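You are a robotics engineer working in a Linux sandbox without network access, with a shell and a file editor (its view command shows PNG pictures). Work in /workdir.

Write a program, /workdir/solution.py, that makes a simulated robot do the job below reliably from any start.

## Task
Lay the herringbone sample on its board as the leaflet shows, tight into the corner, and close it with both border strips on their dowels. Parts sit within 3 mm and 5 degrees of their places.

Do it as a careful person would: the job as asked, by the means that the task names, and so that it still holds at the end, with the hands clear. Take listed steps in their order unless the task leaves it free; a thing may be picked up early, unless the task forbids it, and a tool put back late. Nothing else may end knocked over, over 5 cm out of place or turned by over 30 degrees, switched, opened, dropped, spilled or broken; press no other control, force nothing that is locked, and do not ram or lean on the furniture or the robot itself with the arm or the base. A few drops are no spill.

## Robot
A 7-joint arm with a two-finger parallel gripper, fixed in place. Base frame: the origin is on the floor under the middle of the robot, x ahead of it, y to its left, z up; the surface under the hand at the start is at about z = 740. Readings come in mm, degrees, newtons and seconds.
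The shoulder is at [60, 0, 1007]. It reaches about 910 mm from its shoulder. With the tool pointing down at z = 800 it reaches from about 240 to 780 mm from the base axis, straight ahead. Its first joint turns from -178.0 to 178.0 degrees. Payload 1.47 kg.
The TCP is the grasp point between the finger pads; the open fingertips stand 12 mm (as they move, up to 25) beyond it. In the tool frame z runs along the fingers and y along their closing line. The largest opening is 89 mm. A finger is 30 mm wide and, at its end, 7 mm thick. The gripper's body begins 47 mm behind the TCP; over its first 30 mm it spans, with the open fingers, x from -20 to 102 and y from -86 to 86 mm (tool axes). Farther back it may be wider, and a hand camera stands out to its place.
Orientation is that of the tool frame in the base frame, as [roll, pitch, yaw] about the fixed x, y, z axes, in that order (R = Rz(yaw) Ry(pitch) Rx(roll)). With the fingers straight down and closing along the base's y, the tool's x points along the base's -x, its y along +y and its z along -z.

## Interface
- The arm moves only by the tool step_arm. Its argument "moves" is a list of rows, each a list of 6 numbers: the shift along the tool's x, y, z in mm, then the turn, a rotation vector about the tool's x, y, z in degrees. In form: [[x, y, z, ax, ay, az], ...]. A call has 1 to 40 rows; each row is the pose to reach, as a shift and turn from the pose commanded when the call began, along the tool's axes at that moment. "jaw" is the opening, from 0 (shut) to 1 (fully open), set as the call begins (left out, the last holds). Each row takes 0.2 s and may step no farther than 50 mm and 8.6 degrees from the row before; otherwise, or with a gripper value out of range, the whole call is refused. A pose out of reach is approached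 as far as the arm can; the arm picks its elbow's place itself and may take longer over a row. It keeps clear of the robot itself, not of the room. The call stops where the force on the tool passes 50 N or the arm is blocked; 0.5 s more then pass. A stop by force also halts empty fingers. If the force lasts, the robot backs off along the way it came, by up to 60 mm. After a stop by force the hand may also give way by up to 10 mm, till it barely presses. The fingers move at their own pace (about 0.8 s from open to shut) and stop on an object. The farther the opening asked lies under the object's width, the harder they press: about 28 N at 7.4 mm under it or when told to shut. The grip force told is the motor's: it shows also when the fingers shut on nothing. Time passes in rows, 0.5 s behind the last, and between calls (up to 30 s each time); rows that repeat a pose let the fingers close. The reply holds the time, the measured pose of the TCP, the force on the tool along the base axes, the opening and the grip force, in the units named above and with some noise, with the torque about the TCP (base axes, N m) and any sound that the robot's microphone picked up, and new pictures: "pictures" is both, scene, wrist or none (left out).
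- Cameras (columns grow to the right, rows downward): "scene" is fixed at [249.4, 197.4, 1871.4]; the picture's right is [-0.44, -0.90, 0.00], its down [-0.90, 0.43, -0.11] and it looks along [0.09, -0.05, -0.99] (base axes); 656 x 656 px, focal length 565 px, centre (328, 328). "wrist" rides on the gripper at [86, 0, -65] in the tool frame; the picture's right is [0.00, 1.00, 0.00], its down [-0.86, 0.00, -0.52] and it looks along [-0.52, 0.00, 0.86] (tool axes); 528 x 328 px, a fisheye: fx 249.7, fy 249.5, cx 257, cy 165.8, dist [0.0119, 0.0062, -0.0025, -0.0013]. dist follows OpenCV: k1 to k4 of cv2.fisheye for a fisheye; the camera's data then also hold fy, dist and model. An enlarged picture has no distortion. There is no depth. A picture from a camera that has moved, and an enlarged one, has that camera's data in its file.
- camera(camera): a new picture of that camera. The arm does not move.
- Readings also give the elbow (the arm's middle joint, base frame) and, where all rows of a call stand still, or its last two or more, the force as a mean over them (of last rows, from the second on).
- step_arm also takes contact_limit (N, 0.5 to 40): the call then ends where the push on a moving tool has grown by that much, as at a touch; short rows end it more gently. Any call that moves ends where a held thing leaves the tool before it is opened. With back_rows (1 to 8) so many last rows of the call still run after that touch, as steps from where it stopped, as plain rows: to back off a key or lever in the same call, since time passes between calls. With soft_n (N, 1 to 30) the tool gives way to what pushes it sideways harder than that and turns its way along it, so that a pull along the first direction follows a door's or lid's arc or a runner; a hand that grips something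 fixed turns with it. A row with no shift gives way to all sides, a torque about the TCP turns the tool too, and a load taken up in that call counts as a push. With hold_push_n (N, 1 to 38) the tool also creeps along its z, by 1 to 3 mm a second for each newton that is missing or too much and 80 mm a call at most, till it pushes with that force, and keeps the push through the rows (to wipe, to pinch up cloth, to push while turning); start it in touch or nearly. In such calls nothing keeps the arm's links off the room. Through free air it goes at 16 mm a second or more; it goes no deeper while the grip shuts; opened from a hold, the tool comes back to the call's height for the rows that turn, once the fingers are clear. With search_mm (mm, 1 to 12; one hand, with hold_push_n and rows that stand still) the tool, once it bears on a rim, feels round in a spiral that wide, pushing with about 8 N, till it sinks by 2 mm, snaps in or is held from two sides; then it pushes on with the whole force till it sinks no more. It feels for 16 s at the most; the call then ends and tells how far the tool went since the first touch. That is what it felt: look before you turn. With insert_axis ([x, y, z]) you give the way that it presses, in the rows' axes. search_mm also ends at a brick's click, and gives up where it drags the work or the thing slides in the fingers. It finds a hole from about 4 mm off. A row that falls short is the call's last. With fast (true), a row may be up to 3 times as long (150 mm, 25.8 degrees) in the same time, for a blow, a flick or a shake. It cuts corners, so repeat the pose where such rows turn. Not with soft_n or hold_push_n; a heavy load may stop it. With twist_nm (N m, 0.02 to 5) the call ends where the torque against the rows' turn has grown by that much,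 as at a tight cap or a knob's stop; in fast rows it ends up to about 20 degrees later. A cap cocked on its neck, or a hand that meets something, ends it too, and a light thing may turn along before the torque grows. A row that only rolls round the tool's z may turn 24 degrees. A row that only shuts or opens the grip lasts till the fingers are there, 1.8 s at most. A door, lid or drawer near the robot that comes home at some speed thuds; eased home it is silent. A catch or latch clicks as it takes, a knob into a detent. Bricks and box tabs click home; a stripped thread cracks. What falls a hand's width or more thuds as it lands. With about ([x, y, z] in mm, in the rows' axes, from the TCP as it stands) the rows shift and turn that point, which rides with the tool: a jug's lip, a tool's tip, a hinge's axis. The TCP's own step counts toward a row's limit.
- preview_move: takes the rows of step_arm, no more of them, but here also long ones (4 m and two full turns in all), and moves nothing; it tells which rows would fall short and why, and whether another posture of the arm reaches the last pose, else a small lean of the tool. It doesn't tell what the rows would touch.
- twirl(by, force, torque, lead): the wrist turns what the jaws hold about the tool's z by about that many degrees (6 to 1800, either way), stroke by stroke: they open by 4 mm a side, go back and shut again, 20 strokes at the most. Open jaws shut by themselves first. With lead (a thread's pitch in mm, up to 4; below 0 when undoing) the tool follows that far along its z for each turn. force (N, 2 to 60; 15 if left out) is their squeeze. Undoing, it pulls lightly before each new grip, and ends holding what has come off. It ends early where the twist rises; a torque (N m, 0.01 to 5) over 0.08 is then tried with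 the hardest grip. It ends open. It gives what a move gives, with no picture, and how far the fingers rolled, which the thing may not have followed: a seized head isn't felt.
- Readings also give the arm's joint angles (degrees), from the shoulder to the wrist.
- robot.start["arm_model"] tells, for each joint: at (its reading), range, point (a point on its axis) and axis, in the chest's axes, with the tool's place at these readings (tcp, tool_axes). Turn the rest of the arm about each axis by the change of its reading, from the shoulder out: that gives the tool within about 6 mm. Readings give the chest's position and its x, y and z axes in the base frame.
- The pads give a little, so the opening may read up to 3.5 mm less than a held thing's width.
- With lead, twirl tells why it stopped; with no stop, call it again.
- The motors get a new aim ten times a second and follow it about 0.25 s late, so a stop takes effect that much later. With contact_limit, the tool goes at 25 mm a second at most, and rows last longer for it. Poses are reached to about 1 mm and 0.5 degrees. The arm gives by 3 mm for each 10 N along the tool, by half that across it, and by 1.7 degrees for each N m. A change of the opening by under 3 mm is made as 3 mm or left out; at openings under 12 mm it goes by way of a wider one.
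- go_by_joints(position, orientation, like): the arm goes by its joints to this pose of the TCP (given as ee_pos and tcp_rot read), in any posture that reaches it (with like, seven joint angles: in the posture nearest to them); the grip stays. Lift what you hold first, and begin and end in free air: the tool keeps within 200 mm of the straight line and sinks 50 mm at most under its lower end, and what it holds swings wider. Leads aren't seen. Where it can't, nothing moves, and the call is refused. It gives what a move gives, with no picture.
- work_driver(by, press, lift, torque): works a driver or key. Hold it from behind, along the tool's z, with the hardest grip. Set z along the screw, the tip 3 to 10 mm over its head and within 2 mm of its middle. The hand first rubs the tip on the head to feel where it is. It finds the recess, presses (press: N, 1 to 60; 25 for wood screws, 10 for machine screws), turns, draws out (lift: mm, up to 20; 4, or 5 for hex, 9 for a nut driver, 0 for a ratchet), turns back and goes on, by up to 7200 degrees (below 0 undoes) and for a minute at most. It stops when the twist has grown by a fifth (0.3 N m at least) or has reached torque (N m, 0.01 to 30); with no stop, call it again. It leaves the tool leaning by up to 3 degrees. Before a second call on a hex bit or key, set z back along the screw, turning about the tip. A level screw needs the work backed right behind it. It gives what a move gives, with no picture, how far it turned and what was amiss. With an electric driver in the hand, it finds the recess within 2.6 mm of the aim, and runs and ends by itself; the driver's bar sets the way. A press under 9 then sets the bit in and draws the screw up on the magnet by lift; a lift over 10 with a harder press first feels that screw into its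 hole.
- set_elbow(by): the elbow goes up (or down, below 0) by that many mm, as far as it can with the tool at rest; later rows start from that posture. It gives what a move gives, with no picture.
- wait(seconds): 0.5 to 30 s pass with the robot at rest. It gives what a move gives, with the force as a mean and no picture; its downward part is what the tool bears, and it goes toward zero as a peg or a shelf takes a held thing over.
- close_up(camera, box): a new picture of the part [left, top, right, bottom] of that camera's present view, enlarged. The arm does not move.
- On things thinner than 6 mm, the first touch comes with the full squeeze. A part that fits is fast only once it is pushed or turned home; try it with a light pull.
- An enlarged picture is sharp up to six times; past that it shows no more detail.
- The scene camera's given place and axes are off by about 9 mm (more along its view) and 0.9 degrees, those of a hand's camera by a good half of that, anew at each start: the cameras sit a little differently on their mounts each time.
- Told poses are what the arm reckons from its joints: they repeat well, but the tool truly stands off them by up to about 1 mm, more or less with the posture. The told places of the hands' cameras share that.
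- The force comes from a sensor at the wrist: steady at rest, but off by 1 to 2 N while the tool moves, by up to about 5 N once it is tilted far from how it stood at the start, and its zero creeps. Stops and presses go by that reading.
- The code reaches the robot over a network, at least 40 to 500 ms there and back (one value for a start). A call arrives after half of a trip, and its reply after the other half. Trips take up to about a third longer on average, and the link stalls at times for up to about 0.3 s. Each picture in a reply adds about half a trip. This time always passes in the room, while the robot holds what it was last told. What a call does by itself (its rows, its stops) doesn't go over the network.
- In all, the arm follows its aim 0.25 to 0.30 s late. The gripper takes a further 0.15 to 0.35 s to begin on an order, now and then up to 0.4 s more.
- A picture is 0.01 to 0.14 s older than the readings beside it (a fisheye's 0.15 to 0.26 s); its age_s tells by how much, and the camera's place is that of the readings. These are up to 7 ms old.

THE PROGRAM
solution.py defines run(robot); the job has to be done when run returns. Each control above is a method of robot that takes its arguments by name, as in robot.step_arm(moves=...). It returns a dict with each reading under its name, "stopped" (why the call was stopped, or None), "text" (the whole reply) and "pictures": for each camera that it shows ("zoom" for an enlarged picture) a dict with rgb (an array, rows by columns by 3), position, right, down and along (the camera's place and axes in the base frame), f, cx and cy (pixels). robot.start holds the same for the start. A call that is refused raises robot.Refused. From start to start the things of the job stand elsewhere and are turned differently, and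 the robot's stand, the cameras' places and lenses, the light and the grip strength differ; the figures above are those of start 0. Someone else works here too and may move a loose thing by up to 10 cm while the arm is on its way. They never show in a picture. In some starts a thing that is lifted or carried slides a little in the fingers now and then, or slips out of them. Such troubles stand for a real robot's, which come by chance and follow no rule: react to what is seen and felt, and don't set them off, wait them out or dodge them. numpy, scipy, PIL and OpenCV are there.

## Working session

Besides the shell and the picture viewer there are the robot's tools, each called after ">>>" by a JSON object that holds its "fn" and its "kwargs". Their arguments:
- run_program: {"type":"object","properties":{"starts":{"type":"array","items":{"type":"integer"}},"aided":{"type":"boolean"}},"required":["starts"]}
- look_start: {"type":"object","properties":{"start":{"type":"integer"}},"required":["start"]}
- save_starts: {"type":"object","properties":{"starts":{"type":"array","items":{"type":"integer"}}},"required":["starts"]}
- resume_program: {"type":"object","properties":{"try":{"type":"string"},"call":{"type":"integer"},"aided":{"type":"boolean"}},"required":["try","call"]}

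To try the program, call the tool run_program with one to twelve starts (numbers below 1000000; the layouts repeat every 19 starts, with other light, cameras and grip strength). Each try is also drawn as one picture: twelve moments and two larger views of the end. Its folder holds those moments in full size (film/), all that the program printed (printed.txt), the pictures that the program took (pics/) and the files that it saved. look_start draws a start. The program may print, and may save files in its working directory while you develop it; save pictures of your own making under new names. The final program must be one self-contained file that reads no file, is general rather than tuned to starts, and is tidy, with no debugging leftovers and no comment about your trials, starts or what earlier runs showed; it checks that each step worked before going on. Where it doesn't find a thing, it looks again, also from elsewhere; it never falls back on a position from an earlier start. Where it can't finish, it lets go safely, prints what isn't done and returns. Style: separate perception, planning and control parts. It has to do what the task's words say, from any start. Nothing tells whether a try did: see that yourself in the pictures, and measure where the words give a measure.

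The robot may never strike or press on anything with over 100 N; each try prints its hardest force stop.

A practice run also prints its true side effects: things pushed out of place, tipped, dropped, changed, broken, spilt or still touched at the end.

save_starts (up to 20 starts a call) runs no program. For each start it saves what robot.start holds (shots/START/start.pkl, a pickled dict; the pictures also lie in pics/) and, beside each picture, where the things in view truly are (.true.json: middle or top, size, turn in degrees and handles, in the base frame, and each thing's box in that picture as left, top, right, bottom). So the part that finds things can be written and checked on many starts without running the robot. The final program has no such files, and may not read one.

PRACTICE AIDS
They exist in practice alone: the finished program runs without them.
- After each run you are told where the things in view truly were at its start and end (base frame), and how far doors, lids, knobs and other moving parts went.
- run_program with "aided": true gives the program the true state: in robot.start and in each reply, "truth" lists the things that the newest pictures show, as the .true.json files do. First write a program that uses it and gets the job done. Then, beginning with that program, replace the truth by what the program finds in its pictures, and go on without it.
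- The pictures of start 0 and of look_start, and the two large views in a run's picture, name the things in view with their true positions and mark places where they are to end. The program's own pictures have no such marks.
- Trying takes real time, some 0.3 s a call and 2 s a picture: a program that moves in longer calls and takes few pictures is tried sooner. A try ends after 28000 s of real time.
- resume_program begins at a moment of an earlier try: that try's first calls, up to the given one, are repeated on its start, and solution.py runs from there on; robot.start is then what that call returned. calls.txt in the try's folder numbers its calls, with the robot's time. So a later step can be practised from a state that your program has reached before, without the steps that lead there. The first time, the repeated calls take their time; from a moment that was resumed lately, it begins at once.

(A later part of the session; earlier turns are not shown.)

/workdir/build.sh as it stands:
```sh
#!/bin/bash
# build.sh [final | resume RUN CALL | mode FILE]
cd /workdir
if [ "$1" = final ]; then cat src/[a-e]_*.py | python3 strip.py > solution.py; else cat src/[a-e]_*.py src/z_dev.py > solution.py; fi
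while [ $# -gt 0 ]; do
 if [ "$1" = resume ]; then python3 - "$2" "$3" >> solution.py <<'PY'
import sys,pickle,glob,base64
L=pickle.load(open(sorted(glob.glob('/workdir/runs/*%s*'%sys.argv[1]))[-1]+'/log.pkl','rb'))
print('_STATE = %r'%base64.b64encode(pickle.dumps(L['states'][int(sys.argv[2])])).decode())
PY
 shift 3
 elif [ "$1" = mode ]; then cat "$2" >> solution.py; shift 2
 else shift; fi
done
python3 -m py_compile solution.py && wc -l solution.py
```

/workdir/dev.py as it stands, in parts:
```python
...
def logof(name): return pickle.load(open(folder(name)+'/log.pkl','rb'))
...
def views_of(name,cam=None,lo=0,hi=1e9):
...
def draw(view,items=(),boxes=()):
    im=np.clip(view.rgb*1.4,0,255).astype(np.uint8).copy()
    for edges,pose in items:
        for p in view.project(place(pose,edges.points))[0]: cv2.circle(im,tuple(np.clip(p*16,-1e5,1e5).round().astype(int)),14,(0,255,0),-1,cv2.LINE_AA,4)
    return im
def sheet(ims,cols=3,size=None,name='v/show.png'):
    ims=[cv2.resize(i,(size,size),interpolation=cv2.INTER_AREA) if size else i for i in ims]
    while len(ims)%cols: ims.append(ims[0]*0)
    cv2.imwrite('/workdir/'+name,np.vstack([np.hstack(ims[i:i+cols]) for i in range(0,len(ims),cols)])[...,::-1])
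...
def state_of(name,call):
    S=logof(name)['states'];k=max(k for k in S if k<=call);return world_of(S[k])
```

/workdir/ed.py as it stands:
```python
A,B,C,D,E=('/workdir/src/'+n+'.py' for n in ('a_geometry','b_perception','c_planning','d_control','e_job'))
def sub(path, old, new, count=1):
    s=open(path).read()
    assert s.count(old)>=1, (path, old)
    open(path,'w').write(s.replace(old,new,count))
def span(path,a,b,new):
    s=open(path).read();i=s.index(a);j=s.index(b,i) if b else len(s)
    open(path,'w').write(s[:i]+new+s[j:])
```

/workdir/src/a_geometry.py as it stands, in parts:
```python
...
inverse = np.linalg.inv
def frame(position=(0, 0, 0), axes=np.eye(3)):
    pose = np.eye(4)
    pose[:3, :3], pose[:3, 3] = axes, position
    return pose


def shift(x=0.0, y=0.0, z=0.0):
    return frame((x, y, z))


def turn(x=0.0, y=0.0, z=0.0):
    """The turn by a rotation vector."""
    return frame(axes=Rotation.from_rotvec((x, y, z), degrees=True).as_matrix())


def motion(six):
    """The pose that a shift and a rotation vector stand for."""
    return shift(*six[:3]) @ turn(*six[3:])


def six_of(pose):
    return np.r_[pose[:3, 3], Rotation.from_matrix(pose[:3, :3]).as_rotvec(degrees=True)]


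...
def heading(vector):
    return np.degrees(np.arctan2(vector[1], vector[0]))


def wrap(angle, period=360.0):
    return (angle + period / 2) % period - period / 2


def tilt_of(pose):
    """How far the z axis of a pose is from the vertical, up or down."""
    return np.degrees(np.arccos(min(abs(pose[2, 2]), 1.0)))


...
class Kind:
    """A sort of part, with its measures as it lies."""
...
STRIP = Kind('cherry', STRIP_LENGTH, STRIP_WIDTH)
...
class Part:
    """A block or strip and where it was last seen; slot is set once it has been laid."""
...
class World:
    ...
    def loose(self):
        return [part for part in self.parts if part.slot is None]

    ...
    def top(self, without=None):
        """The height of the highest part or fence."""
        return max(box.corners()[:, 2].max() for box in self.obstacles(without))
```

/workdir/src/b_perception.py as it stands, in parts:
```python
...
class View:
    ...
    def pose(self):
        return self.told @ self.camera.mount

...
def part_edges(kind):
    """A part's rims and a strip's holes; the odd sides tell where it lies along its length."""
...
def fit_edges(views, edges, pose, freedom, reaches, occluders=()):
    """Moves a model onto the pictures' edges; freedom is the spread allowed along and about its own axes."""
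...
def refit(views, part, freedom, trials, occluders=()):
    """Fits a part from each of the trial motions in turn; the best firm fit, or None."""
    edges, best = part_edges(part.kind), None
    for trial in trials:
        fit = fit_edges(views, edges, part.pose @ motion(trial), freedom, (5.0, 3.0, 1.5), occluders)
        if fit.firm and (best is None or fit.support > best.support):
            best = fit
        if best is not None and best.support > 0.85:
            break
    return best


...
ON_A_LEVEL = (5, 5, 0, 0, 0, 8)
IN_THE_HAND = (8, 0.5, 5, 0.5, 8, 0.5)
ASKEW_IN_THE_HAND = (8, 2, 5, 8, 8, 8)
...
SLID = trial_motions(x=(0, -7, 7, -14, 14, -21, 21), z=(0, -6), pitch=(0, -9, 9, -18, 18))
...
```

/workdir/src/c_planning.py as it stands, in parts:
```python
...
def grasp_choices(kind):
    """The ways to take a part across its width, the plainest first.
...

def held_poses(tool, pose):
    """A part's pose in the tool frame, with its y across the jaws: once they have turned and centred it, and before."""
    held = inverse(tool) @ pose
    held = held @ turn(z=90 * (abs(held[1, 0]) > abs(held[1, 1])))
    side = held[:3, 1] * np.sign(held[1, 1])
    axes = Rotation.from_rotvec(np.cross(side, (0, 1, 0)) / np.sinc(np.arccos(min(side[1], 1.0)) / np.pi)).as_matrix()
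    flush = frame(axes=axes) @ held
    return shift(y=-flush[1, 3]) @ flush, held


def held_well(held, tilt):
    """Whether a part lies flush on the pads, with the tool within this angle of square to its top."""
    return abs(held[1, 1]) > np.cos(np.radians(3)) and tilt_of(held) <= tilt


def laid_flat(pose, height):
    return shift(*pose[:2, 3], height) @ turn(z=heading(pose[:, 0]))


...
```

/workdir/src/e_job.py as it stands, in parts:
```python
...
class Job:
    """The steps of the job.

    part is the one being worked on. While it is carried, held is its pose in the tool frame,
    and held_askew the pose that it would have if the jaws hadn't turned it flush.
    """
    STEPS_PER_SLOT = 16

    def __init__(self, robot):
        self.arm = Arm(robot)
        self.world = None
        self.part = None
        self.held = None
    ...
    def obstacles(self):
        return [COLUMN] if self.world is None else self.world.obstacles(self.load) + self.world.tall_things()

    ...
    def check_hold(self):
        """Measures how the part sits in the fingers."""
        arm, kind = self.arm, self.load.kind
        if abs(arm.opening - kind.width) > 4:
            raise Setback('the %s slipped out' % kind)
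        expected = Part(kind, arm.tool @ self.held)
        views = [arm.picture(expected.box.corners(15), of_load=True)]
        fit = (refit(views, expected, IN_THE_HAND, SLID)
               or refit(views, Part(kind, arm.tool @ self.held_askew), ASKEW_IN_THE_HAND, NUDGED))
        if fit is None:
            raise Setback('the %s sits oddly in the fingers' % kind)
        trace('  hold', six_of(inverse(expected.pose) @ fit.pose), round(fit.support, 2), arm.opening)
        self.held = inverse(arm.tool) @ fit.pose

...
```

View /workdir/v/show.png

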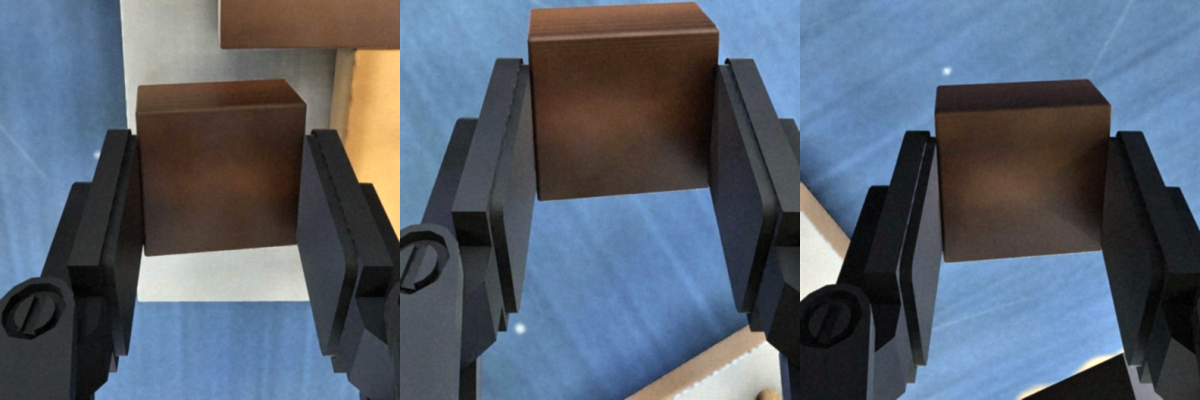

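```bash
cd /workdir && cat > /tmp/e1.py <<'EOF'
from ed import *
span(C,'def held_poses(','def laid_flat(','''def held_poses(tool, pose):
    """A part's pose in the tool frame, with its y across the jaws: once they have turned and centred it, and before."""
    held = inverse(tool) @ pose
    held = held @ turn(z=90 * (abs(held[1, 0]) > abs(held[1, 1])))
    turned = turn(*held[:3, 2] * wrap(heading(held[1]) - 90, 180)) @ held
    return shift(y=-turned[1, 3]) @ turned, held


def held_well(held, tilt=90):
    """Whether a part lies flush on the pads, with the tool within this angle of square to its top."""
    return abs(held[1, 1]) > np.cos(np.radians(3)) and tilt_of(held) <= tilt


''')
sub(E,'''        fit = (refit(views, expected, IN_THE_HAND, SLID)
''','''        fit = (refit(views, expected, IN_THE_HAND if held_well(self.held) else ASKEW_IN_THE_HAND, SLID)
''')
sub(E,"and held_askew the pose that it would have if the jaws hadn't turned it flush.","and held_askew the pose that it would have if the closing jaws hadn't turned it.")
sub(B,'''    edges, best = part_edges(part.kind), None
    for trial in trials:
        fit = fit_edges(views, edges, part.pose @ motion(trial), freedom, (5.0, 3.0, 1.5), occluders)
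        if fit.firm and (best is None or fit.support > best.support):
            best = fit
        if best is not None and best.support > 0.85:
            break
    return best''','''    edges, best, best_merit = part_edges(part.kind), None, 0.0
    for trial in trials:
        fit = fit_edges(views, edges, part.pose @ motion(trial), freedom, (5.0, 3.0, 1.5), occluders)
        merit = fit.support - 0.004 * np.linalg.norm(six_of(inverse(part.pose) @ fit.pose))
        if fit.firm and merit > best_merit:
            best, best_merit = fit, merit
        if best is not None and best.support > 0.85:
            break
    return best''')
sub(B,'''"""Fits a part from each of the trial motions in turn; the best firm fit, or None."""''','''"""Fits a part from each of the trial motions in turn; the best and nearest firm fit, or None."""''')
EOF
python3 /tmp/e1.py && cat > /tmp/t.py <<'EOF'
from dev import *
k=Kind('oak',40.)
for g in [g for g in grasp_choices(k) if g.skew==24][:4]+[g for g in grasp_choices(k) if g.cost==48][:2]+[g for g in grasp_choices(Kind('oak',120.)) if g.skew==-12 and abs(g.relative[0,3])>30][:2]:
    p=shift(400,100,749.5)@turn(z=33)
    a,b=held_poses(p@g.relative,p)
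    print(g.skew,g.cost,a[:3,3],a[1,:3].round(3)*10,b[:3,3],b[1,:3]*10,held_well(a),held_well(b))
w,cam=state_of('020_start13',633)
V,_=views_of('020_start13',cam,630,645)
L=logof('020_start13')['log']
d=[l[2] for l in L[626:632] if l[0]=='step_arm' and l[2]['grip_force']>10][0]
T=frame(d['ee_pos'],Rotation.from_euler('xyz',d['tcp_rot'],degrees=True).as_matrix())
p=[p for p in w.loose() if p.kind==Kind('walnut',40.)][0]
a,b=held_poses(T,p.pose)
for v in V.values():
    e=Part(p.kind,v.tool@a);f=refit([v],e,ASKEW_IN_THE_HAND,SLID);print(six_of(inverse(e.pose)@f.pose),f.support,v.opening)
EOF
python3 /tmp/t.py
```

```text
24 72.0 [ 0.   0.  20.6] [  0. -10.   0.] [ 0.   0.  20.6] [ 4.1 -9.1  0. ] True False
24 72.0 [ 0.   0.  20.6] [  0. -10.   0.] [ 0.   0.  20.6] [ 4.1 -9.1  0. ] True False
24 72.0 [ 0.   0.  20.6] [-0. 10.  0.] [ 0.   0.  20.6] [-4.1  9.1  0. ] True False
24 72.0 [ 0.   0.  20.6] [ 0. 10.  0.] [ 0.   0.  20.6] [-4.1  9.1  0. ] True False
0 48.0 [ 0.   0.  23.7] [-0.  -9.8  2.1] [ 0.   0.1 23.7] [-0.  -9.8  2.1] False False
0 48.0 [ 0.   0.  23.7] [ 0.  -9.8  2.1] [ 0.   0.1 23.7] [ 0.  -9.8  2.1] False False
-12 48.0 [40.   0.  20.6] [  0. -10.   0.] [39.1 -8.3 20.6] [-2.1 -9.8  0. ] True False
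-12 48.0 [40.   0.  20.6] [-0. 10.  0.] [39.1 -8.3 20.6] [2.1 9.8 0. ] True False
[-0.2  0.5 -1.4  1.9 -0.2  0.2] 1.0 39.9
[ 0.8  0.8 -1.   0.4 -1.6  0.6] 1.0 39.9
[-0.1  0.4 -0.8  0.5 -0.1  0.4] 1.0 39.9
```

```bash
cd /workdir && ./build.sh
```

```text
2012 solution.py
```

>>> {"fn": "run_program", "kwargs": {"starts": [21,33,36,25]}}

```text
start 21: the program ran to its end; ended at 1237 s after 691 calls; force stops 0; side effects: none; picture: runs/021_start21/film.png
truly, at the start (base frame, mm): long oak block middle [245.0, 597.0, 749.0], turned -95.0 degrees; square walnut block middle [384.0, -217.0, 749.0], turned 4.0 degrees; long walnut block middle [256.0, -352.0, 749.0], turned -98.0 degrees; long oak block middle [323.0, 478.0, 749.0], turned -75.0 degrees; square oak block middle [427.0, 259.0, 749.0], turned -105.0 degrees; short walnut block middle [310.0, -129.0, 749.0], turned -109.0 degrees; long walnut block middle [324.0, -305.0, 749.0], turned -89.0 degrees; long oak block middle [395.0, 420.0, 749.0], turned -88.0 degrees; short oak block middle [335.0, 256.0, 749.0], turned 179.0 degrees; long walnut block middle [391.0, -319.0, 749.0], turned 99.0 degrees; long walnut block middle [501.0, -211.0, 749.0], turned -97.0 degrees; long oak block middle [462.0, 495.0, 749.0], turned -87.0 degrees; short walnut block middle [481.0, -92.0, 749.0], turned 2.0 degrees; short oak block middle [233.0, 260.0, 749.0], turned 42.0 degrees; square walnut block middle [223.0, -38.0, 749.0], turned 33.0 degrees; square oak block middle [692.0, 426.0, 749.0], turned 32.0 degrees
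truly, at the end (base frame, mm): long oak block middle [506.0, 141.0, 761.0], turned -90.0 degrees; square walnut block middle [506.0, 61.0, 761.0], turned 0.0 degrees; long walnut block middle [387.0, 141.0, 761.0], turned 0.0 degrees; long oak block middle [426.0, 61.0, 761.0], turned -90.0 degrees; square oak block middle [347.0, 181.0, 761.0], turned 180.0 degrees; short walnut block middle [486.0, 22.0, 761.0], turned 0.0 degrees; long walnut block middle [347.0, 101.0, 761.0], turned 0.0 degrees; long oak block middle [386.0, 21.0, 761.0], turned 90.0 degrees; short oak block middle [347.0, 2.0, 761.0], turned -90.0 degrees; long walnut block middle [426.0, 181.0, 761.0], turned 180.0 degrees; long walnut block middle [466.0, -18.0, 761.0], turned 0.0 degrees; long oak block middle [466.0, 101.0, 761.0], turned -90.0 degrees; short walnut block middle [327.0, 61.0, 761.0], turned 0.0 degrees; short oak block middle [307.0, 161.0, 761.0], turned -90.0 degrees; square walnut block middle [307.0, 22.0, 761.0], turned 0.0 degrees; square oak block middle [307.0, -18.0, 761.0], turned 0.0 degrees
Taking stock again: the fingers missed the long oak block.
Taking stock again: the arm was stopped (stopped in row 8: the held thing left the tool; the commanded pose is now the measured one).
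Taking stock again: the arm was stopped (stopped in row 7: the held thing left the tool; the commanded pose is now the measured one).
The sample is laid and closed with both border strips.
calls 691 cpu 85

start 33: the program ran to its end; ended at 1021 s after 601 calls; force stops 0; side effects: none; picture: runs/021_start33/film.png
truly, at the start (base frame, mm): long oak block middle [234.0, 442.0, 749.0], turned -96.0 degrees; square walnut block middle [390.0, -156.0, 749.0], turned 175.0 degrees; long walnut block middle [257.0, -381.0, 749.0], turned -87.0 degrees; long oak block middle [308.0, 415.0, 749.0], turned -96.0 degrees; square oak block middle [527.0, 377.0, 749.0], turned -103.0 degrees; short walnut block middle [238.0, -172.0, 749.0], turned 174.0 degrees; long walnut block middle [324.0, -355.0, 749.0], turned -89.0 degrees; long oak block middle [397.0, 377.0, 749.0], turned -99.0 degrees; short oak block middle [248.0, 273.0, 749.0], turned -84.0 degrees; long walnut block middle [395.0, -395.0, 749.0], turned -86.0 degrees; long walnut block middle [460.0, -351.0, 749.0], turned -85.0 degrees; long oak block middle [477.0, 241.0, 749.0], turned -162.0 degrees; short walnut block middle [321.0, -177.0, 749.0], turned -92.0 degrees; short oak block middle [319.0, 254.0, 749.0], turned -78.0 degrees; square walnut block middle [222.0, -94.0, 749.0], turned -118.0 degrees; square oak block middle [600.0, 267.0, 749.0], turned -58.0 degrees
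truly, at the end (base frame, mm): long oak block middle [466.0, 51.0, 761.0], turned -90.0 degrees; square walnut block middle [506.0, 11.0, 761.0], turned 0.0 degrees; long walnut block middle [426.0, 131.0, 761.0], turned 0.0 degrees; long oak block middle [426.0, 11.0, 761.0], turned -90.0 degrees; square oak block middle [307.0, -67.0, 761.0], turned -180.0 degrees; short walnut block middle [486.0, -28.0, 761.0], turned 180.0 degrees; long walnut block middle [387.0, 91.0, 761.0], turned 0.0 degrees; long oak block middle [386.0, -29.0, 761.0], turned 90.0 degrees; short oak block middle [347.0, -48.0, 761.0], turned 90.0 degrees; long walnut block middle [347.0, 51.0, 761.0], turned 0.0 degrees; long walnut block middle [466.0, -68.0, 761.0], turned 0.0 degrees; long oak block middle [506.0, 91.0, 761.0], turned -90.0 degrees; short walnut block middle [327.0, 12.0, 761.0], turned 0.0 degrees; short oak block middle [307.0, 111.0, 761.0], turned -90.0 degrees; square walnut block middle [307.0, -28.0, 761.0], turned -90.0 degrees; square oak block middle [347.0, 131.0, 761.0], turned -90.0 degrees
The sample is laid and closed with both border strips.
calls 601 cpu 47

start 36: the program ran to its end; ended at 1089 s after 628 calls; force stops 0; side effects: none; picture: runs/021_start36/film.png
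truly, at the start (base frame, mm): long oak block middle [393.0, 512.0, 749.0], turned -92.0 degrees; square walnut block middle [900.0, -178.0, 749.0], turned -84.0 degrees; long walnut block middle [414.0, -370.0, 749.0], turned -88.0 degrees; long oak block middle [480.0, 479.0, 749.0], turned -83.0 degrees; square oak block middle [629.0, 274.0, 749.0], turned 31.0 degrees; short walnut block middle [400.0, -164.0, 749.0], turned -80.0 degrees; long walnut block middle [474.0, -305.0, 749.0], turned -89.0 degrees; long oak block middle [553.0, 499.0, 749.0], turned -83.0 degrees; short oak block middle [386.0, 294.0, 749.0], turned 79.0 degrees; long walnut block middle [580.0, -352.0, 749.0], turned -86.0 degrees; long walnut block middle [586.0, -250.0, 749.0], turned -177.0 degrees; long oak block middle [636.0, 479.0, 749.0], turned -82.0 degrees; short walnut block middle [510.0, -164.0, 749.0], turned -106.0 degrees; short oak block middle [463.0, 304.0, 749.0], turned -78.0 degrees; square walnut block middle [595.0, -110.0, 749.0], turned 107.0 degrees; square oak block middle [586.0, 370.0, 749.0], turned 18.0 degrees
truly, at the end (base frame, mm): long oak block middle [656.0, 141.0, 761.0], turned -90.0 degrees; square walnut block middle [456.0, 22.0, 761.0], turned -90.0 degrees; long walnut block middle [496.0, 101.0, 761.0], turned 0.0 degrees; long oak block middle [616.0, 101.0, 761.0], turned -90.0 degrees; square oak block middle [497.0, 181.0, 761.0], turned 0.0 degrees; short walnut block middle [636.0, 22.0, 761.0], turned 0.0 degrees; long walnut block middle [616.0, -18.0, 761.0], turned 0.0 degrees; long oak block middle [576.0, 61.0, 761.0], turned -90.0 degrees; short oak block middle [457.0, 161.0, 761.0], turned 90.0 degrees; long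 walnut block middle [576.0, 181.0, 761.0], turned 0.0 degrees; long walnut block middle [537.0, 141.0, 761.0], turned -180.0 degrees; long oak block middle [536.0, 21.0, 761.0], turned 90.0 degrees; short walnut block middle [476.0, 62.0, 761.0], turned 0.0 degrees; short oak block middle [497.0, 2.0, 761.0], turned -90.0 degrees; square walnut block middle [656.0, 61.0, 761.0], turned -90.0 degrees; square oak block middle [457.0, -17.0, 761.0], turned 0.0 degrees
Not done, or not seen in place: long oak block at row 4, column 4; long walnut block at row 3, column 2.
calls 628 cpu 82

start 25: the program ran to its end; ended at 1506 s after 797 calls; force stops 0; side effects: none; picture: runs/021_start25/film.png
truly, at the start (base frame, mm): long oak block middle [450.0, 425.0, 749.0], turned -104.0 degrees; square walnut block middle [603.0, -190.0, 749.0], turned 63.0 degrees; long walnut block middle [434.0, -404.0, 749.0], turned -92.0 degrees; long oak block middle [524.0, 458.0, 749.0], turned -93.0 degrees; square oak block middle [677.0, 319.0, 749.0], turned 94.0 degrees; short walnut block middle [492.0, -143.0, 749.0], turned 5.0 degrees; long walnut block middle [518.0, -374.0, 749.0], turned -79.0 degrees; long oak block middle [625.0, 472.0, 749.0], turned -30.0 degrees; short oak block middle [493.0, 237.0, 749.0], turned -117.0 degrees; long walnut block middle [600.0, -366.0, 749.0], turned -85.0 degrees; long walnut block middle [670.0, -379.0, 749.0], turned -96.0 degrees; long oak block middle [814.0, 321.0, 749.0], turned 107.0 degrees; short walnut block middle [499.0, -250.0, 749.0], turned 107.0 degrees; short oak block middle [585.0, 298.0, 749.0], turned 62.0 degrees; square walnut block middle [814.0, -268.0, 749.0], turned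 -70.0 degrees; square oak block middle [635.0, 209.0, 749.0], turned -69.0 degrees
truly, at the end (base frame, mm): long oak block middle [706.0, 91.0, 761.0], turned -90.0 degrees; square walnut block middle [706.0, 11.0, 761.0], turned 90.0 degrees; long walnut block middle [586.0, 91.0, 761.0], turned 0.0 degrees; long oak block middle [666.0, 51.0, 761.0], turned -90.0 degrees; square oak block middle [547.0, 131.0, 761.0], turned 90.0 degrees; short walnut block middle [526.0, 12.0, 761.0], turned 0.0 degrees; long walnut block middle [626.0, 131.0, 761.0], turned 0.0 degrees; long oak block middle [626.0, 11.0, 761.0], turned 90.0 degrees; short oak block middle [507.0, 111.0, 761.0], turned -90.0 degrees; long walnut block middle [547.0, 51.0, 761.0], turned 0.0 degrees; long walnut block middle [666.0, -68.0, 761.0], turned 0.0 degrees; long oak block middle [586.0, -28.0, 761.0], turned 90.0 degrees; short walnut block middle [686.0, -28.0, 761.0], turned 180.0 degrees; short oak block middle [547.0, -48.0, 761.0], turned -90.0 degrees; square walnut block middle [507.0, -28.0, 761.0], turned -90.0 degrees; square oak block middle [507.0, -68.0, 761.0], turned 0.0 degrees
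Taking stock again: the long walnut block keeps sliding in the fingers.
Taking stock again: the fingers missed the long oak block.
Taking stock again: the border strip is not where it was.
Taking stock again: the border strip is not where it was.
Taking stock again: the border strip is not where it was.
Taking stock again: the border strip is not where it was.
Taking stock again: the border strip is not where it was.
Not done, or not seen in place: long oak block at row 3, column 3; square oak block at row 5, column 1; short walnut block at row 1, column 5; long walnut block at row 1, column 6.
calls 797 cpu 197
```

View /workdir/runs/021_start21/film.png

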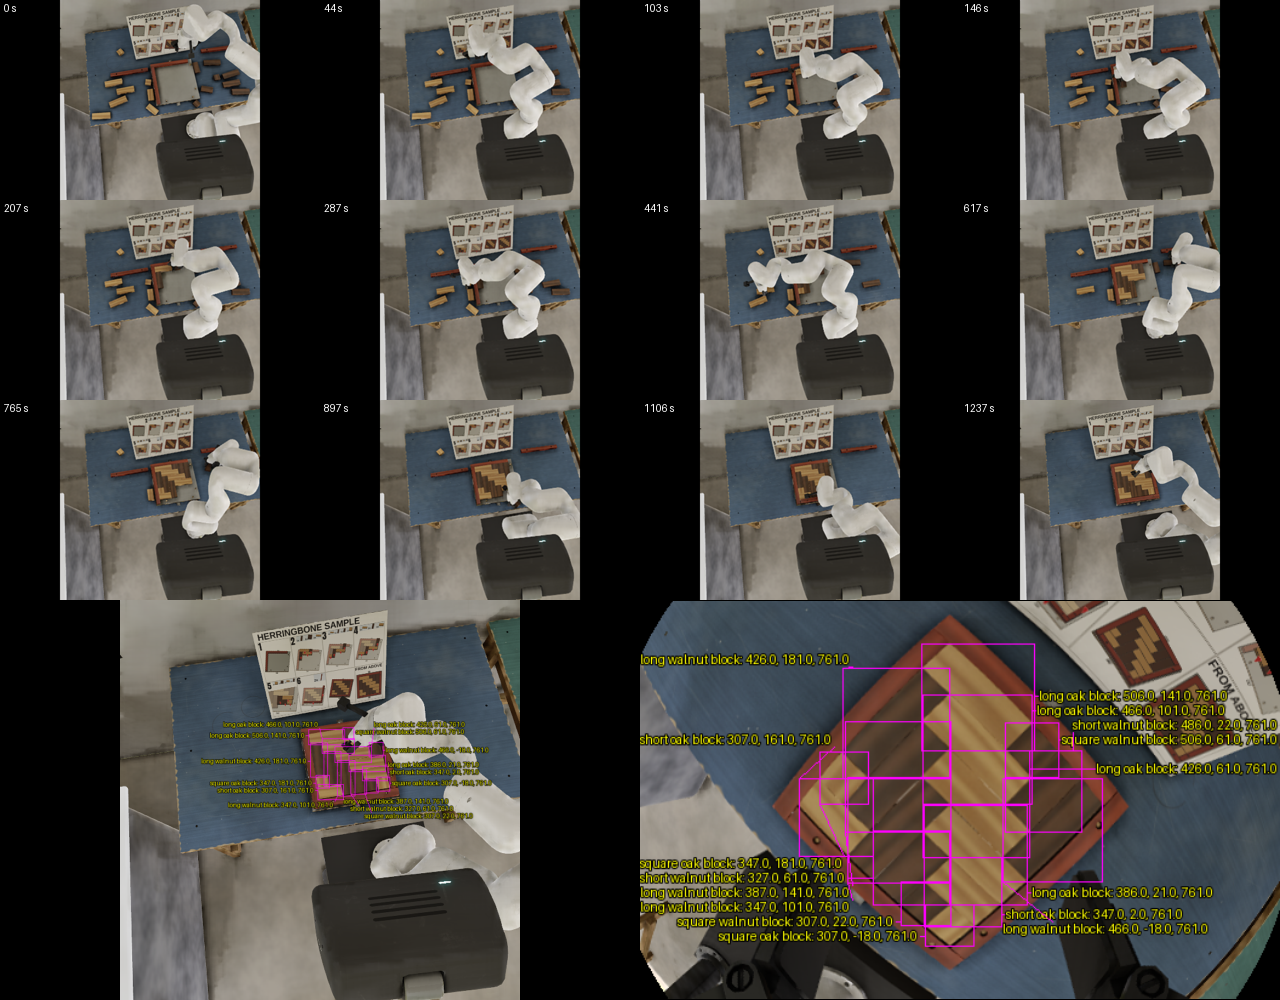

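```bash
cd /workdir; for s in 21 33 36 25; do echo == $s; grep -n "inspect" runs/021_start$s/trace.txt | cut -c1-520; done; sed -n '/near border strip 1/,$p' runs/021_start25/trace.txt | grep -v inspect | cut -c1-170 | head -70
```

```text
== 21
204:[608]   inspect [((0.3, 0.7), 1.0), ((-0.2, 0.3), 0.8), ((-0.4, 0.0), 0.7), ((0.4, 0.1), 0.9), ((-0.2, 0.4), 0.9), ((0.1, -0.6), 0.8), ((-0.2, -0.1), 0.9), ((-0.0, 0.6), 0.8), ((0.2, -0.1), 0.7), ((4.1, -0.2), 0.8), ((0.2, -0.3), 0.8), ((-0.2, -0.8), 0.6), ((0.0, 0.1), 0.8), ((-0.4, 0.2), 1.0), ((-0.4, -0.6), 0.8), ((-0.1, -0.7), 0.8)]
217:[651]   inspect [((-0.1, 0.3), 0.9), ((0.1, 0.5), 1.0), ((-0.2, 0.2), 0.8), ((-0.1, 0.0), 0.7), ((0.4, 0.1), 0.9), ((-0.2, 0.3), 0.9), ((0.0, -0.5), 0.8), ((-0.2, -0.0), 0.9), ((-0.3, 0.5), 0.9), ((-0.0, 0.1), 0.8), ((2.5, -0.1), 0.9), ((0.1, -0.6), 0.8), ((-0.2, 0.1), 0.7), ((-0.0, 0.1), 0.8), ((-0.4, 0.3), 0.9), ((-0.3, -0.5), 0.8), ((-0.1, -0.3), 0.8)]
229:[691]   inspect [((0.0, 0.1), 0.8), ((0.0, 0.1), 0.8), ((0.2, 0.5), 1.0), ((-0.1, 0.1), 0.8), ((-0.7, -0.2), 0.7), ((0.3, -0.0), 0.9), ((-0.3, 0.2), 0.9), ((-0.0, -0.6), 0.8), ((0.0, -0.3), 1.0), ((0.1, 0.4), 0.9), ((0.2, -0.2), 1.0), ((2.5, -0.3), 0.9), ((0.1, -0.7), 0.8), ((-0.2, -0.0), 0.7), ((-0.0, 0.0), 0.8), ((-0.4, 0.1), 1.0), ((-0.4, -0.6), 0.8), ((-0.0, -0.5), 0.8)]
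== 33
169:[527]   inspect [((-0.7, -0.1), 0.8), ((-1.5, -0.8), 0.8), ((-0.4, -0.2), 0.7), ((1.8, -0.1), 0.8), ((-0.3, 0.1), 0.9), ((-1.1, -0.1), 0.9), ((-0.4, 0.3), 0.9), ((-0.2, 0.3), 1.0), ((-0.7, -0.4), 0.9), ((-0.7, 0.2), 0.9), ((-0.6, -0.4), 0.9), ((-0.5, -0.4), 0.8), ((-0.6, -0.3), 0.7), ((-0.6, -0.6), 0.9), ((-0.4, -0.9), 0.9), ((-0.7, -0.3), 0.8)]
181:[565]   inspect [((-0.4, 0.3), 0.8), ((-0.4, -0.1), 0.8), ((-0.6, -0.9), 0.8), ((-0.8, -0.3), 0.7), ((1.3, -0.3), 0.8), ((-0.3, 0.0), 0.9), ((-1.1, -0.2), 0.9), ((-0.7, 0.3), 0.9), ((-0.1, 0.2), 1.0), ((-0.9, -0.6), 0.8), ((-0.6, 0.1), 0.9), ((-0.5, -0.5), 0.9), ((-0.6, -0.5), 0.8), ((-0.4, -0.5), 0.7), ((-0.6, -0.9), 0.9), ((-0.3, -0.9), 1.0), ((2.3, -0.8), 0.9)]
192:[601]   inspect [((-0.6, -0.3), 0.9), ((-0.2, 0.2), 0.8), ((-0.5, -0.4), 0.8), ((-0.4, -0.9), 0.8), ((-0.7, -0.5), 0.7), ((-0.6, -0.3), 0.8), ((-0.1, -0.2), 0.9), ((-1.0, -0.3), 0.9), ((-0.4, 0.1), 0.9), ((-0.0, -0.0), 1.0), ((-0.7, -0.7), 0.8), ((-0.5, 0.0), 0.9), ((-0.5, -0.7), 0.9), ((-0.4, -0.6), 0.8), ((-0.4, -0.6), 0.8), ((-0.5, -1.1), 0.9), ((-0.2, -1.0), 0.9), ((2.5, -1.0), 0.8)]
== 36
178:[541]   inspect [((-0.3, 0.1), 0.9), ((-0.7, -0.5), 0.9), ((-0.8, -0.3), 0.7), ((-0.4, -0.2), 0.8), ((-0.4, -1.1), 0.8), ((-1.5, -0.5), 0.7), ((-0.2, 0.1), 0.8), ((-0.1, 0.3), 0.8), ((-0.5, 0.0), 0.9), ((-0.4, -0.7), 0.8), ((-0.5, -1.1), 0.8), ((-0.1, -8.3), 0.8), None, ((-0.1, -0.7), 0.8), None, None]
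190:[577]   inspect [((-0.3, 0.4), 0.9), ((-0.2, 0.2), 0.9), ((-0.7, -0.4), 0.8), ((-1.5, -0.2), 0.7), ((-0.5, -0.1), 0.8), ((-0.5, -0.9), 0.8), None, ((-0.5, 0.2), 0.8), ((-0.2, 0.4), 0.8), ((-0.4, 0.3), 0.8), ((-0.8, -1.1), 0.8), ((-0.6, -1.1), 0.8), ((-0.3, -8.4), 0.8), None, ((-0.2, -0.7), 0.8), ((2.6, -0.1), 0.7), ((-0.7, -1.0), 0.8)]
197:[593]   inspect [((-0.1, 0.2), 0.9), ((0.2, 0.1), 0.9), ((-0.6, -0.6), 0.7), ((5.9, -0.3), 0.6), ((-0.0, -0.2), 0.8), ((-0.2, -1.0), 0.8), ((-1.3, -0.5), 0.8), ((-0.1, -0.0), 0.8), ((0.2, 0.3), 0.8), ((-0.0, 0.1), 0.9), ((-0.2, -0.9), 0.7), None, ((-0.1, -8.5), 0.8), None, ((0.1, -0.7), 0.7), None, ((-0.3, -1.1), 0.7)]
208:[628]   inspect [((-0.9, 0.1), 0.8), ((0.1, 0.6), 0.9), ((-0.1, 0.4), 0.9), ((-1.0, -0.2), 0.8), ((5.8, 0.1), 0.6), ((-0.5, 0.1), 0.8), ((0.7, -0.8), 0.8), ((-1.1, -0.1), 0.8), ((-0.3, 0.3), 0.8), ((0.0, 0.4), 0.8), ((-0.4, 0.4), 0.9), ((-0.5, -0.6), 0.8), ((-0.4, -0.3), 0.8), ((-0.2, -8.1), 0.8), ((0.0, -0.5), 0.8), ((-0.1, -0.5), 0.8), ((2.8, -0.2), 0.7), ((-0.5, -0.8), 0.9)]
== 25
232:[623]   inspect [((-1.1, -0.4), 0.8), ((-0.6, -0.2), 0.7), ((-0.7, -0.1), 0.9), ((-0.4, -0.2), 0.8), ((-1.3, -0.1), 0.8), ((-0.5, -0.1), 0.8), ((0.0, -0.3), 0.8), None, ((-0.4, -0.6), 0.7), ((-0.3, -1.2), 0.9), ((-0.9, 7.3), 0.6), ((3.3, -0.5), 0.7), ((-0.5, -1.1), 0.9), ((-0.3, -1.0), 0.8), None, ((-1.0, 0.3), 0.8)]
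238:[643]   inspect [((-0.8, -0.6), 0.8), ((-0.8, -0.4), 0.7), ((-0.3, -0.1), 0.9), ((-0.1, -0.5), 0.8), ((-1.1, -0.3), 0.8), ((-0.2, -0.2), 0.8), ((0.1, -0.9), 0.8), ((0.0, -0.6), 0.7), ((-0.6, -0.6), 1.0), ((-0.3, -1.1), 0.9), ((-0.5, -1.0), 0.8), ((-0.4, -0.3), 0.7), ((-0.2, -1.3), 0.9), ((-0.3, -1.3), 0.9), None, ((-1.1, -0.3), 0.9)]
243:[656]   inspect [((-0.9, -0.1), 0.7), ((-0.7, -0.8), 0.7), ((-0.7, -0.7), 0.8), ((-1.3, -0.5), 0.8), ((-1.4, -0.3), 0.8), ((-0.4, -0.3), 0.8), ((-0.0, -0.6), 0.8), ((-0.3, -0.2), 0.7), ((-0.9, -0.8), 0.7), ((-0.4, -1.0), 0.8), None, ((-0.4, -0.6), 0.7), ((-0.3, -1.4), 0.9), ((-0.3, -1.2), 0.8), None, ((-1.2, 0.1), 0.8)]
257:[697]   inspect [((-0.4, -0.5), 0.8), ((-0.5, -0.6), 0.7), ((-0.2, -0.5), 0.9), ((0.1, -0.5), 0.8), ((-0.8, -0.4), 0.9), ((-0.1, -0.4), 0.8), ((0.3, -0.5), 0.8), None, ((-0.4, -0.6), 0.9), None, ((-0.1, -1.1), 0.7), None, ((-0.0, -1.5), 0.9), ((0.0, -1.3), 0.8), None, ((-0.7, -0.2), 1.0), ((0.3, -0.5), 0.8)]
262:[711]   inspect [((-1.0, -0.6), 0.8), ((-0.9, -0.5), 0.7), ((-0.4, -0.3), 0.9), ((8.3, -0.5), 0.7), ((-1.1, -0.4), 0.8), ((-0.6, -0.5), 0.8), ((0.8, -0.7), 0.8), ((-0.5, -0.8), 0.7), ((-0.5, 0.0), 0.9), ((-0.7, -1.4), 0.8), ((-0.4, 6.5), 0.7), ((2.5, -0.9), 0.8), ((-0.3, -1.5), 0.9), ((-0.4, -1.4), 0.9), None, ((-1.2, -0.3), 0.9), ((-0.0, -0.4), 0.8)]
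267:[725]   inspect [((-0.7, -0.2), 0.8), ((0.0, 0.0), 0.7), ((-0.3, 0.4), 0.9), ((8.7, -0.0), 0.8), ((-1.1, 0.0), 0.8), ((-0.4, 0.1), 0.8), ((0.3, -0.5), 0.9), ((-0.4, -0.4), 0.7), ((-0.4, 0.5), 0.9), ((-1.0, -1.0), 0.7), ((-0.4, -0.2), 0.7), ((2.5, -0.0), 0.7), ((-0.3, -0.9), 0.9), ((-0.3, -1.0), 0.9), ((-0.3, 1.4), 0.6), ((-1.0, 0.0), 0.9), ((-0.0, -0.0), 0.8)]
272:[741]   inspect [((-0.8, 0.0), 0.7), ((-0.8, -0.5), 0.7), ((-0.7, -0.6), 0.8), ((0.5, -0.4), 0.8), ((-1.4, -0.2), 0.9), ((-0.5, -0.4), 0.8), ((1.2, -0.4), 0.8), ((-0.6, 0.1), 0.7), ((-0.8, -0.5), 0.8), None, ((-0.5, 7.2), 0.6), ((2.4, -0.6), 0.7), ((-0.5, -1.3), 0.8), ((-0.3, -1.1), 0.8), None, ((-1.2, 0.1), 0.9), ((-0.2, -0.3), 0.8)]
279:[758]   inspect [((-0.4, -0.7), 0.8), ((-0.3, -0.5), 0.8), ((0.0, -0.3), 0.9), ((-0.1, -0.5), 0.7), ((-1.0, -0.6), 0.9), ((-0.2, -0.4), 0.8), ((0.9, -0.9), 0.8), None, ((-0.2, -0.6), 0.9), ((-0.4, -1.2), 0.8), ((-0.1, -1.6), 0.7), ((2.7, -0.8), 0.8), ((0.0, -1.3), 0.9), ((0.0, -1.4), 0.9), None, ((-0.6, -0.5), 1.0), ((0.1, -0.4), 0.8)]
290:[797]   inspect [((11.5, -0.5), 0.6), ((-0.8, -0.3), 0.7), ((-0.7, -0.3), 0.9), ((9.0, -0.2), 0.7), ((-1.1, -0.4), 0.8), ((-0.4, -0.2), 0.8), ((0.9, -0.5), 0.8), ((-0.4, -0.7), 0.7), ((-0.8, -0.6), 0.7), ((-0.4, -1.2), 0.7), ((-0.8, 7.2), 0.7), ((2.6, -0.5), 0.9), ((-0.3, -1.3), 0.9), ((-0.4, -1.1), 0.8), None, ((-1.1, 0.3), 0.8), ((0.2, -0.4), 0.8), ((-1.2, -0.1), 0.8)]
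[619] near border strip 1
[628]   push True True 0.8 [-0.9 -0.2 -0.3] 0.0 [-7.3  0.   0. ]
[629]   pick border strip 19.0 [ 726.6 -259.8  749.5    0.     0.    89. ] cost 6.0 [714.5 -21.1 776.2 -69.9  -0.   -6. ]
[632] Taking stock again: the border strip is not where it was.
[639]   search around [ 726.6 -259.8  759. ] missing []
[639] near border strip 2
[643]   pick border strip 19.0 [ 726.7 -260.3  749.5    0.     0.    88.9] cost 6.0 [714.9 -21.1 776.2 -69.9  -0.   -6. ]
[645] Taking stock again: the border strip is not where it was.
[652]   search around [ 726.7 -260.3  759. ] missing []
[652] near border strip 3
[656]   pick border strip 19.0 [ 726.7 -260.4  749.5    0.     0.    89. ] cost 6.0 [714.9 -21.1 776.2 -69.9  -0.   -6. ]
[658]   sight border strip [0.9 0.  0.1] 0.96
[665]   hold [-2.4 -0.4  0.9  0.1  0.1 -0.1] 0.96 23.9
[667]   hold [-0.4 -0.1  0.7  0.   0.6  0.1] 0.96 23.9
[671]   hold [ 0.4  0.4 -0.5 -0.  -0.3 -0.1] 0.96 23.9
[674]   above [ 0.5  0.2 -0.  -0.2  0.1 -0. ] [ 0.5 -0.2 -1.2] [0.5 0.6 0. ]
[675]   seat False [  2.8   0.7 -11.6  -0.4   0.2  -0. ] [1.3 3.4 0.7] [ 1.2 -0.4 -0.6]
[676]   seat False [  2.8   0.7 -11.6  -0.4   0.2  -0. ] [1.4 3.5 0.6] [ 1.4 -0.3 -0.6]
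[681]   press 12 True 0.3 [0.2 0.  0.3]
[685]   press 12 True 0.6 [ 0.2 -0.3 -0.3]
[689]   press 12 True 0.4 [-1.8  0.9  5.6]
[692]   laid near border strip [ 0.5 -0.6  0. ] -0.09789832404358378 0.95
[692] right border strip 1
[697]   pick border strip 19.0 [738.1 346.3 749.5   0.    0.   90.1] cost 30.0 [755.8  26.2 772.7  63.9  -0.  -30. ]
[699] Taking stock again: the border strip is not where it was.
[707]   search around [738.1 346.3 759. ] missing []
[707] right border strip 2
[711]   pick border strip 19.0 [737.4 347.5 749.5   0.    0.   90.1] cost 30.0 [755.7  26.3 772.7  63.8  -0.  -30. ]
[713] Taking stock again: the border strip is not where it was.
[721]   search around [737.4 347.5 759. ] missing []
[721] right border strip 3
[725]   pick border strip 19.0 [737.4 347.2 749.5   0.    0.   90. ] cost 30.0 [755.5  26.3 772.7  63.8  -0.  -30. ]
[728] Taking stock again: the border strip is not where it was.
[737]   search around [737.4 347.2 759. ] missing []
[737] right border strip 4
[741]   pick border strip 19.0 [737.5 347.1 749.5   0.    0.   90. ] cost 30.0 [755.6  26.3 772.7  63.7  -0.  -30. ]
[743]   sight border strip [0.2 0.5 0.1] 1.0
[749]   hold [-0.9  0.5  2.  -0.1 -0.7  0. ] 0.98 23.9
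[749]   park [620.  340.  749.5  -0.    0.   31.3]
[751]   down True 1.5 [ 1.1  0.5 -1.1 -0.   0.4  0.1]
[752] right border strip 5
[758]   pick border strip 19.0 [620.7 339.9 749.5   0.    0.   31.2] cost 0.0 [655.7  31.2 776.6  -0.1   0.    0. ]
[761]   sight border strip [-0.6 -0.5  0. ] 0.95
[768]   hold [ 1.5  1.2  0.6 -0.2 -0.2 -0.1] 0.92 23.9
[771]   above [ 0.3  0.4  0.4  0.2 -0.1 -0. ] [ 0.4  0.2 -0.5] [ 0.   0.3 -0.2]
[772]   seat False [  0.9  -0.  -11.8   0.2   0.1  -0. ] [3.  0.4 0.4] [-0.3 -0.9 -0.1]
[773]   seat False [ 0.9 -0.4 -9.   0.2  0.1 -0. ] [3.7 0.2 0.3] [-0.2 -0.4  0. ]
[779]   press 12 True 0.0 [-0.3  0.3  1. ]
[783]   press 12 True 0.1 [0.1 0.2 0. ]
[787]   press 12 True 0.2 [ 0.3 -0.2  0.3]
[792]   laid right border strip [-1.2 -0.6  0. ] 0.023840284474857754 0.92
[797] Not done, or not seen in place: long oak block at row 3, column 3; square oak block at row 5, column 1; short walnut block at row 1, column 5; long walnut block at 
```

```bash
cd /workdir
cat > /tmp/v1.py <<'EOF'
from dev import *
w,cam=state_of('021_start25',632)
V,_=views_of('021_start25',cam,629,760)
ims=[]
for k in (632,645,658,699,743,671):
    v=V[k];w,_=state_of('021_start25',k)
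    if k!=671:
        p=min([p for p in w.loose()],key=lambda p:np.linalg.norm(p.pose[:3,3]-v.eye))
        f=fit_edges([v],part_edges(STRIP),p.pose,ON_A_LEVEL,(5.,3.,1.5),w.obstacles(p))
        print(k,f.sought,f.hits,f.firm,six_of(inverse(p.pose)@f.pose))
        ims.append(draw(v,[(part_edges(STRIP),f.pose)]))
    else: ims.append(draw(v))
sheet(ims,3,420)
EOF
python3 /tmp/v1.py
```

```text
632 [62  8 62  0  0 20  0 20] [62  1 62  0  0 16  0 20] False [-0.4 -0.4  0.   0.   0.   0. ]
645 [62  8 62  0  0 20  0 20] [62  0 62  0  0 14  0 20] False [-0.5  0.   0.   0.   0.   0.2]
658 [62  8 62  0  0 20  0 20] [62  1 62  0  0 16  0 20] False [0.3 0.1 0.  0.  0.  0.1]
699 [65  8 65  8  0 20  0 20] [65  8 65  0  0 19  0 20] False [ 1.2  0.8  0.   0.   0.  -0.1]
743 [65  8 65  8  0 20  0 20] [65  8 65  8  0 20  0 20] True [0.2 0.5 0.  0.  0.  0.1]
```

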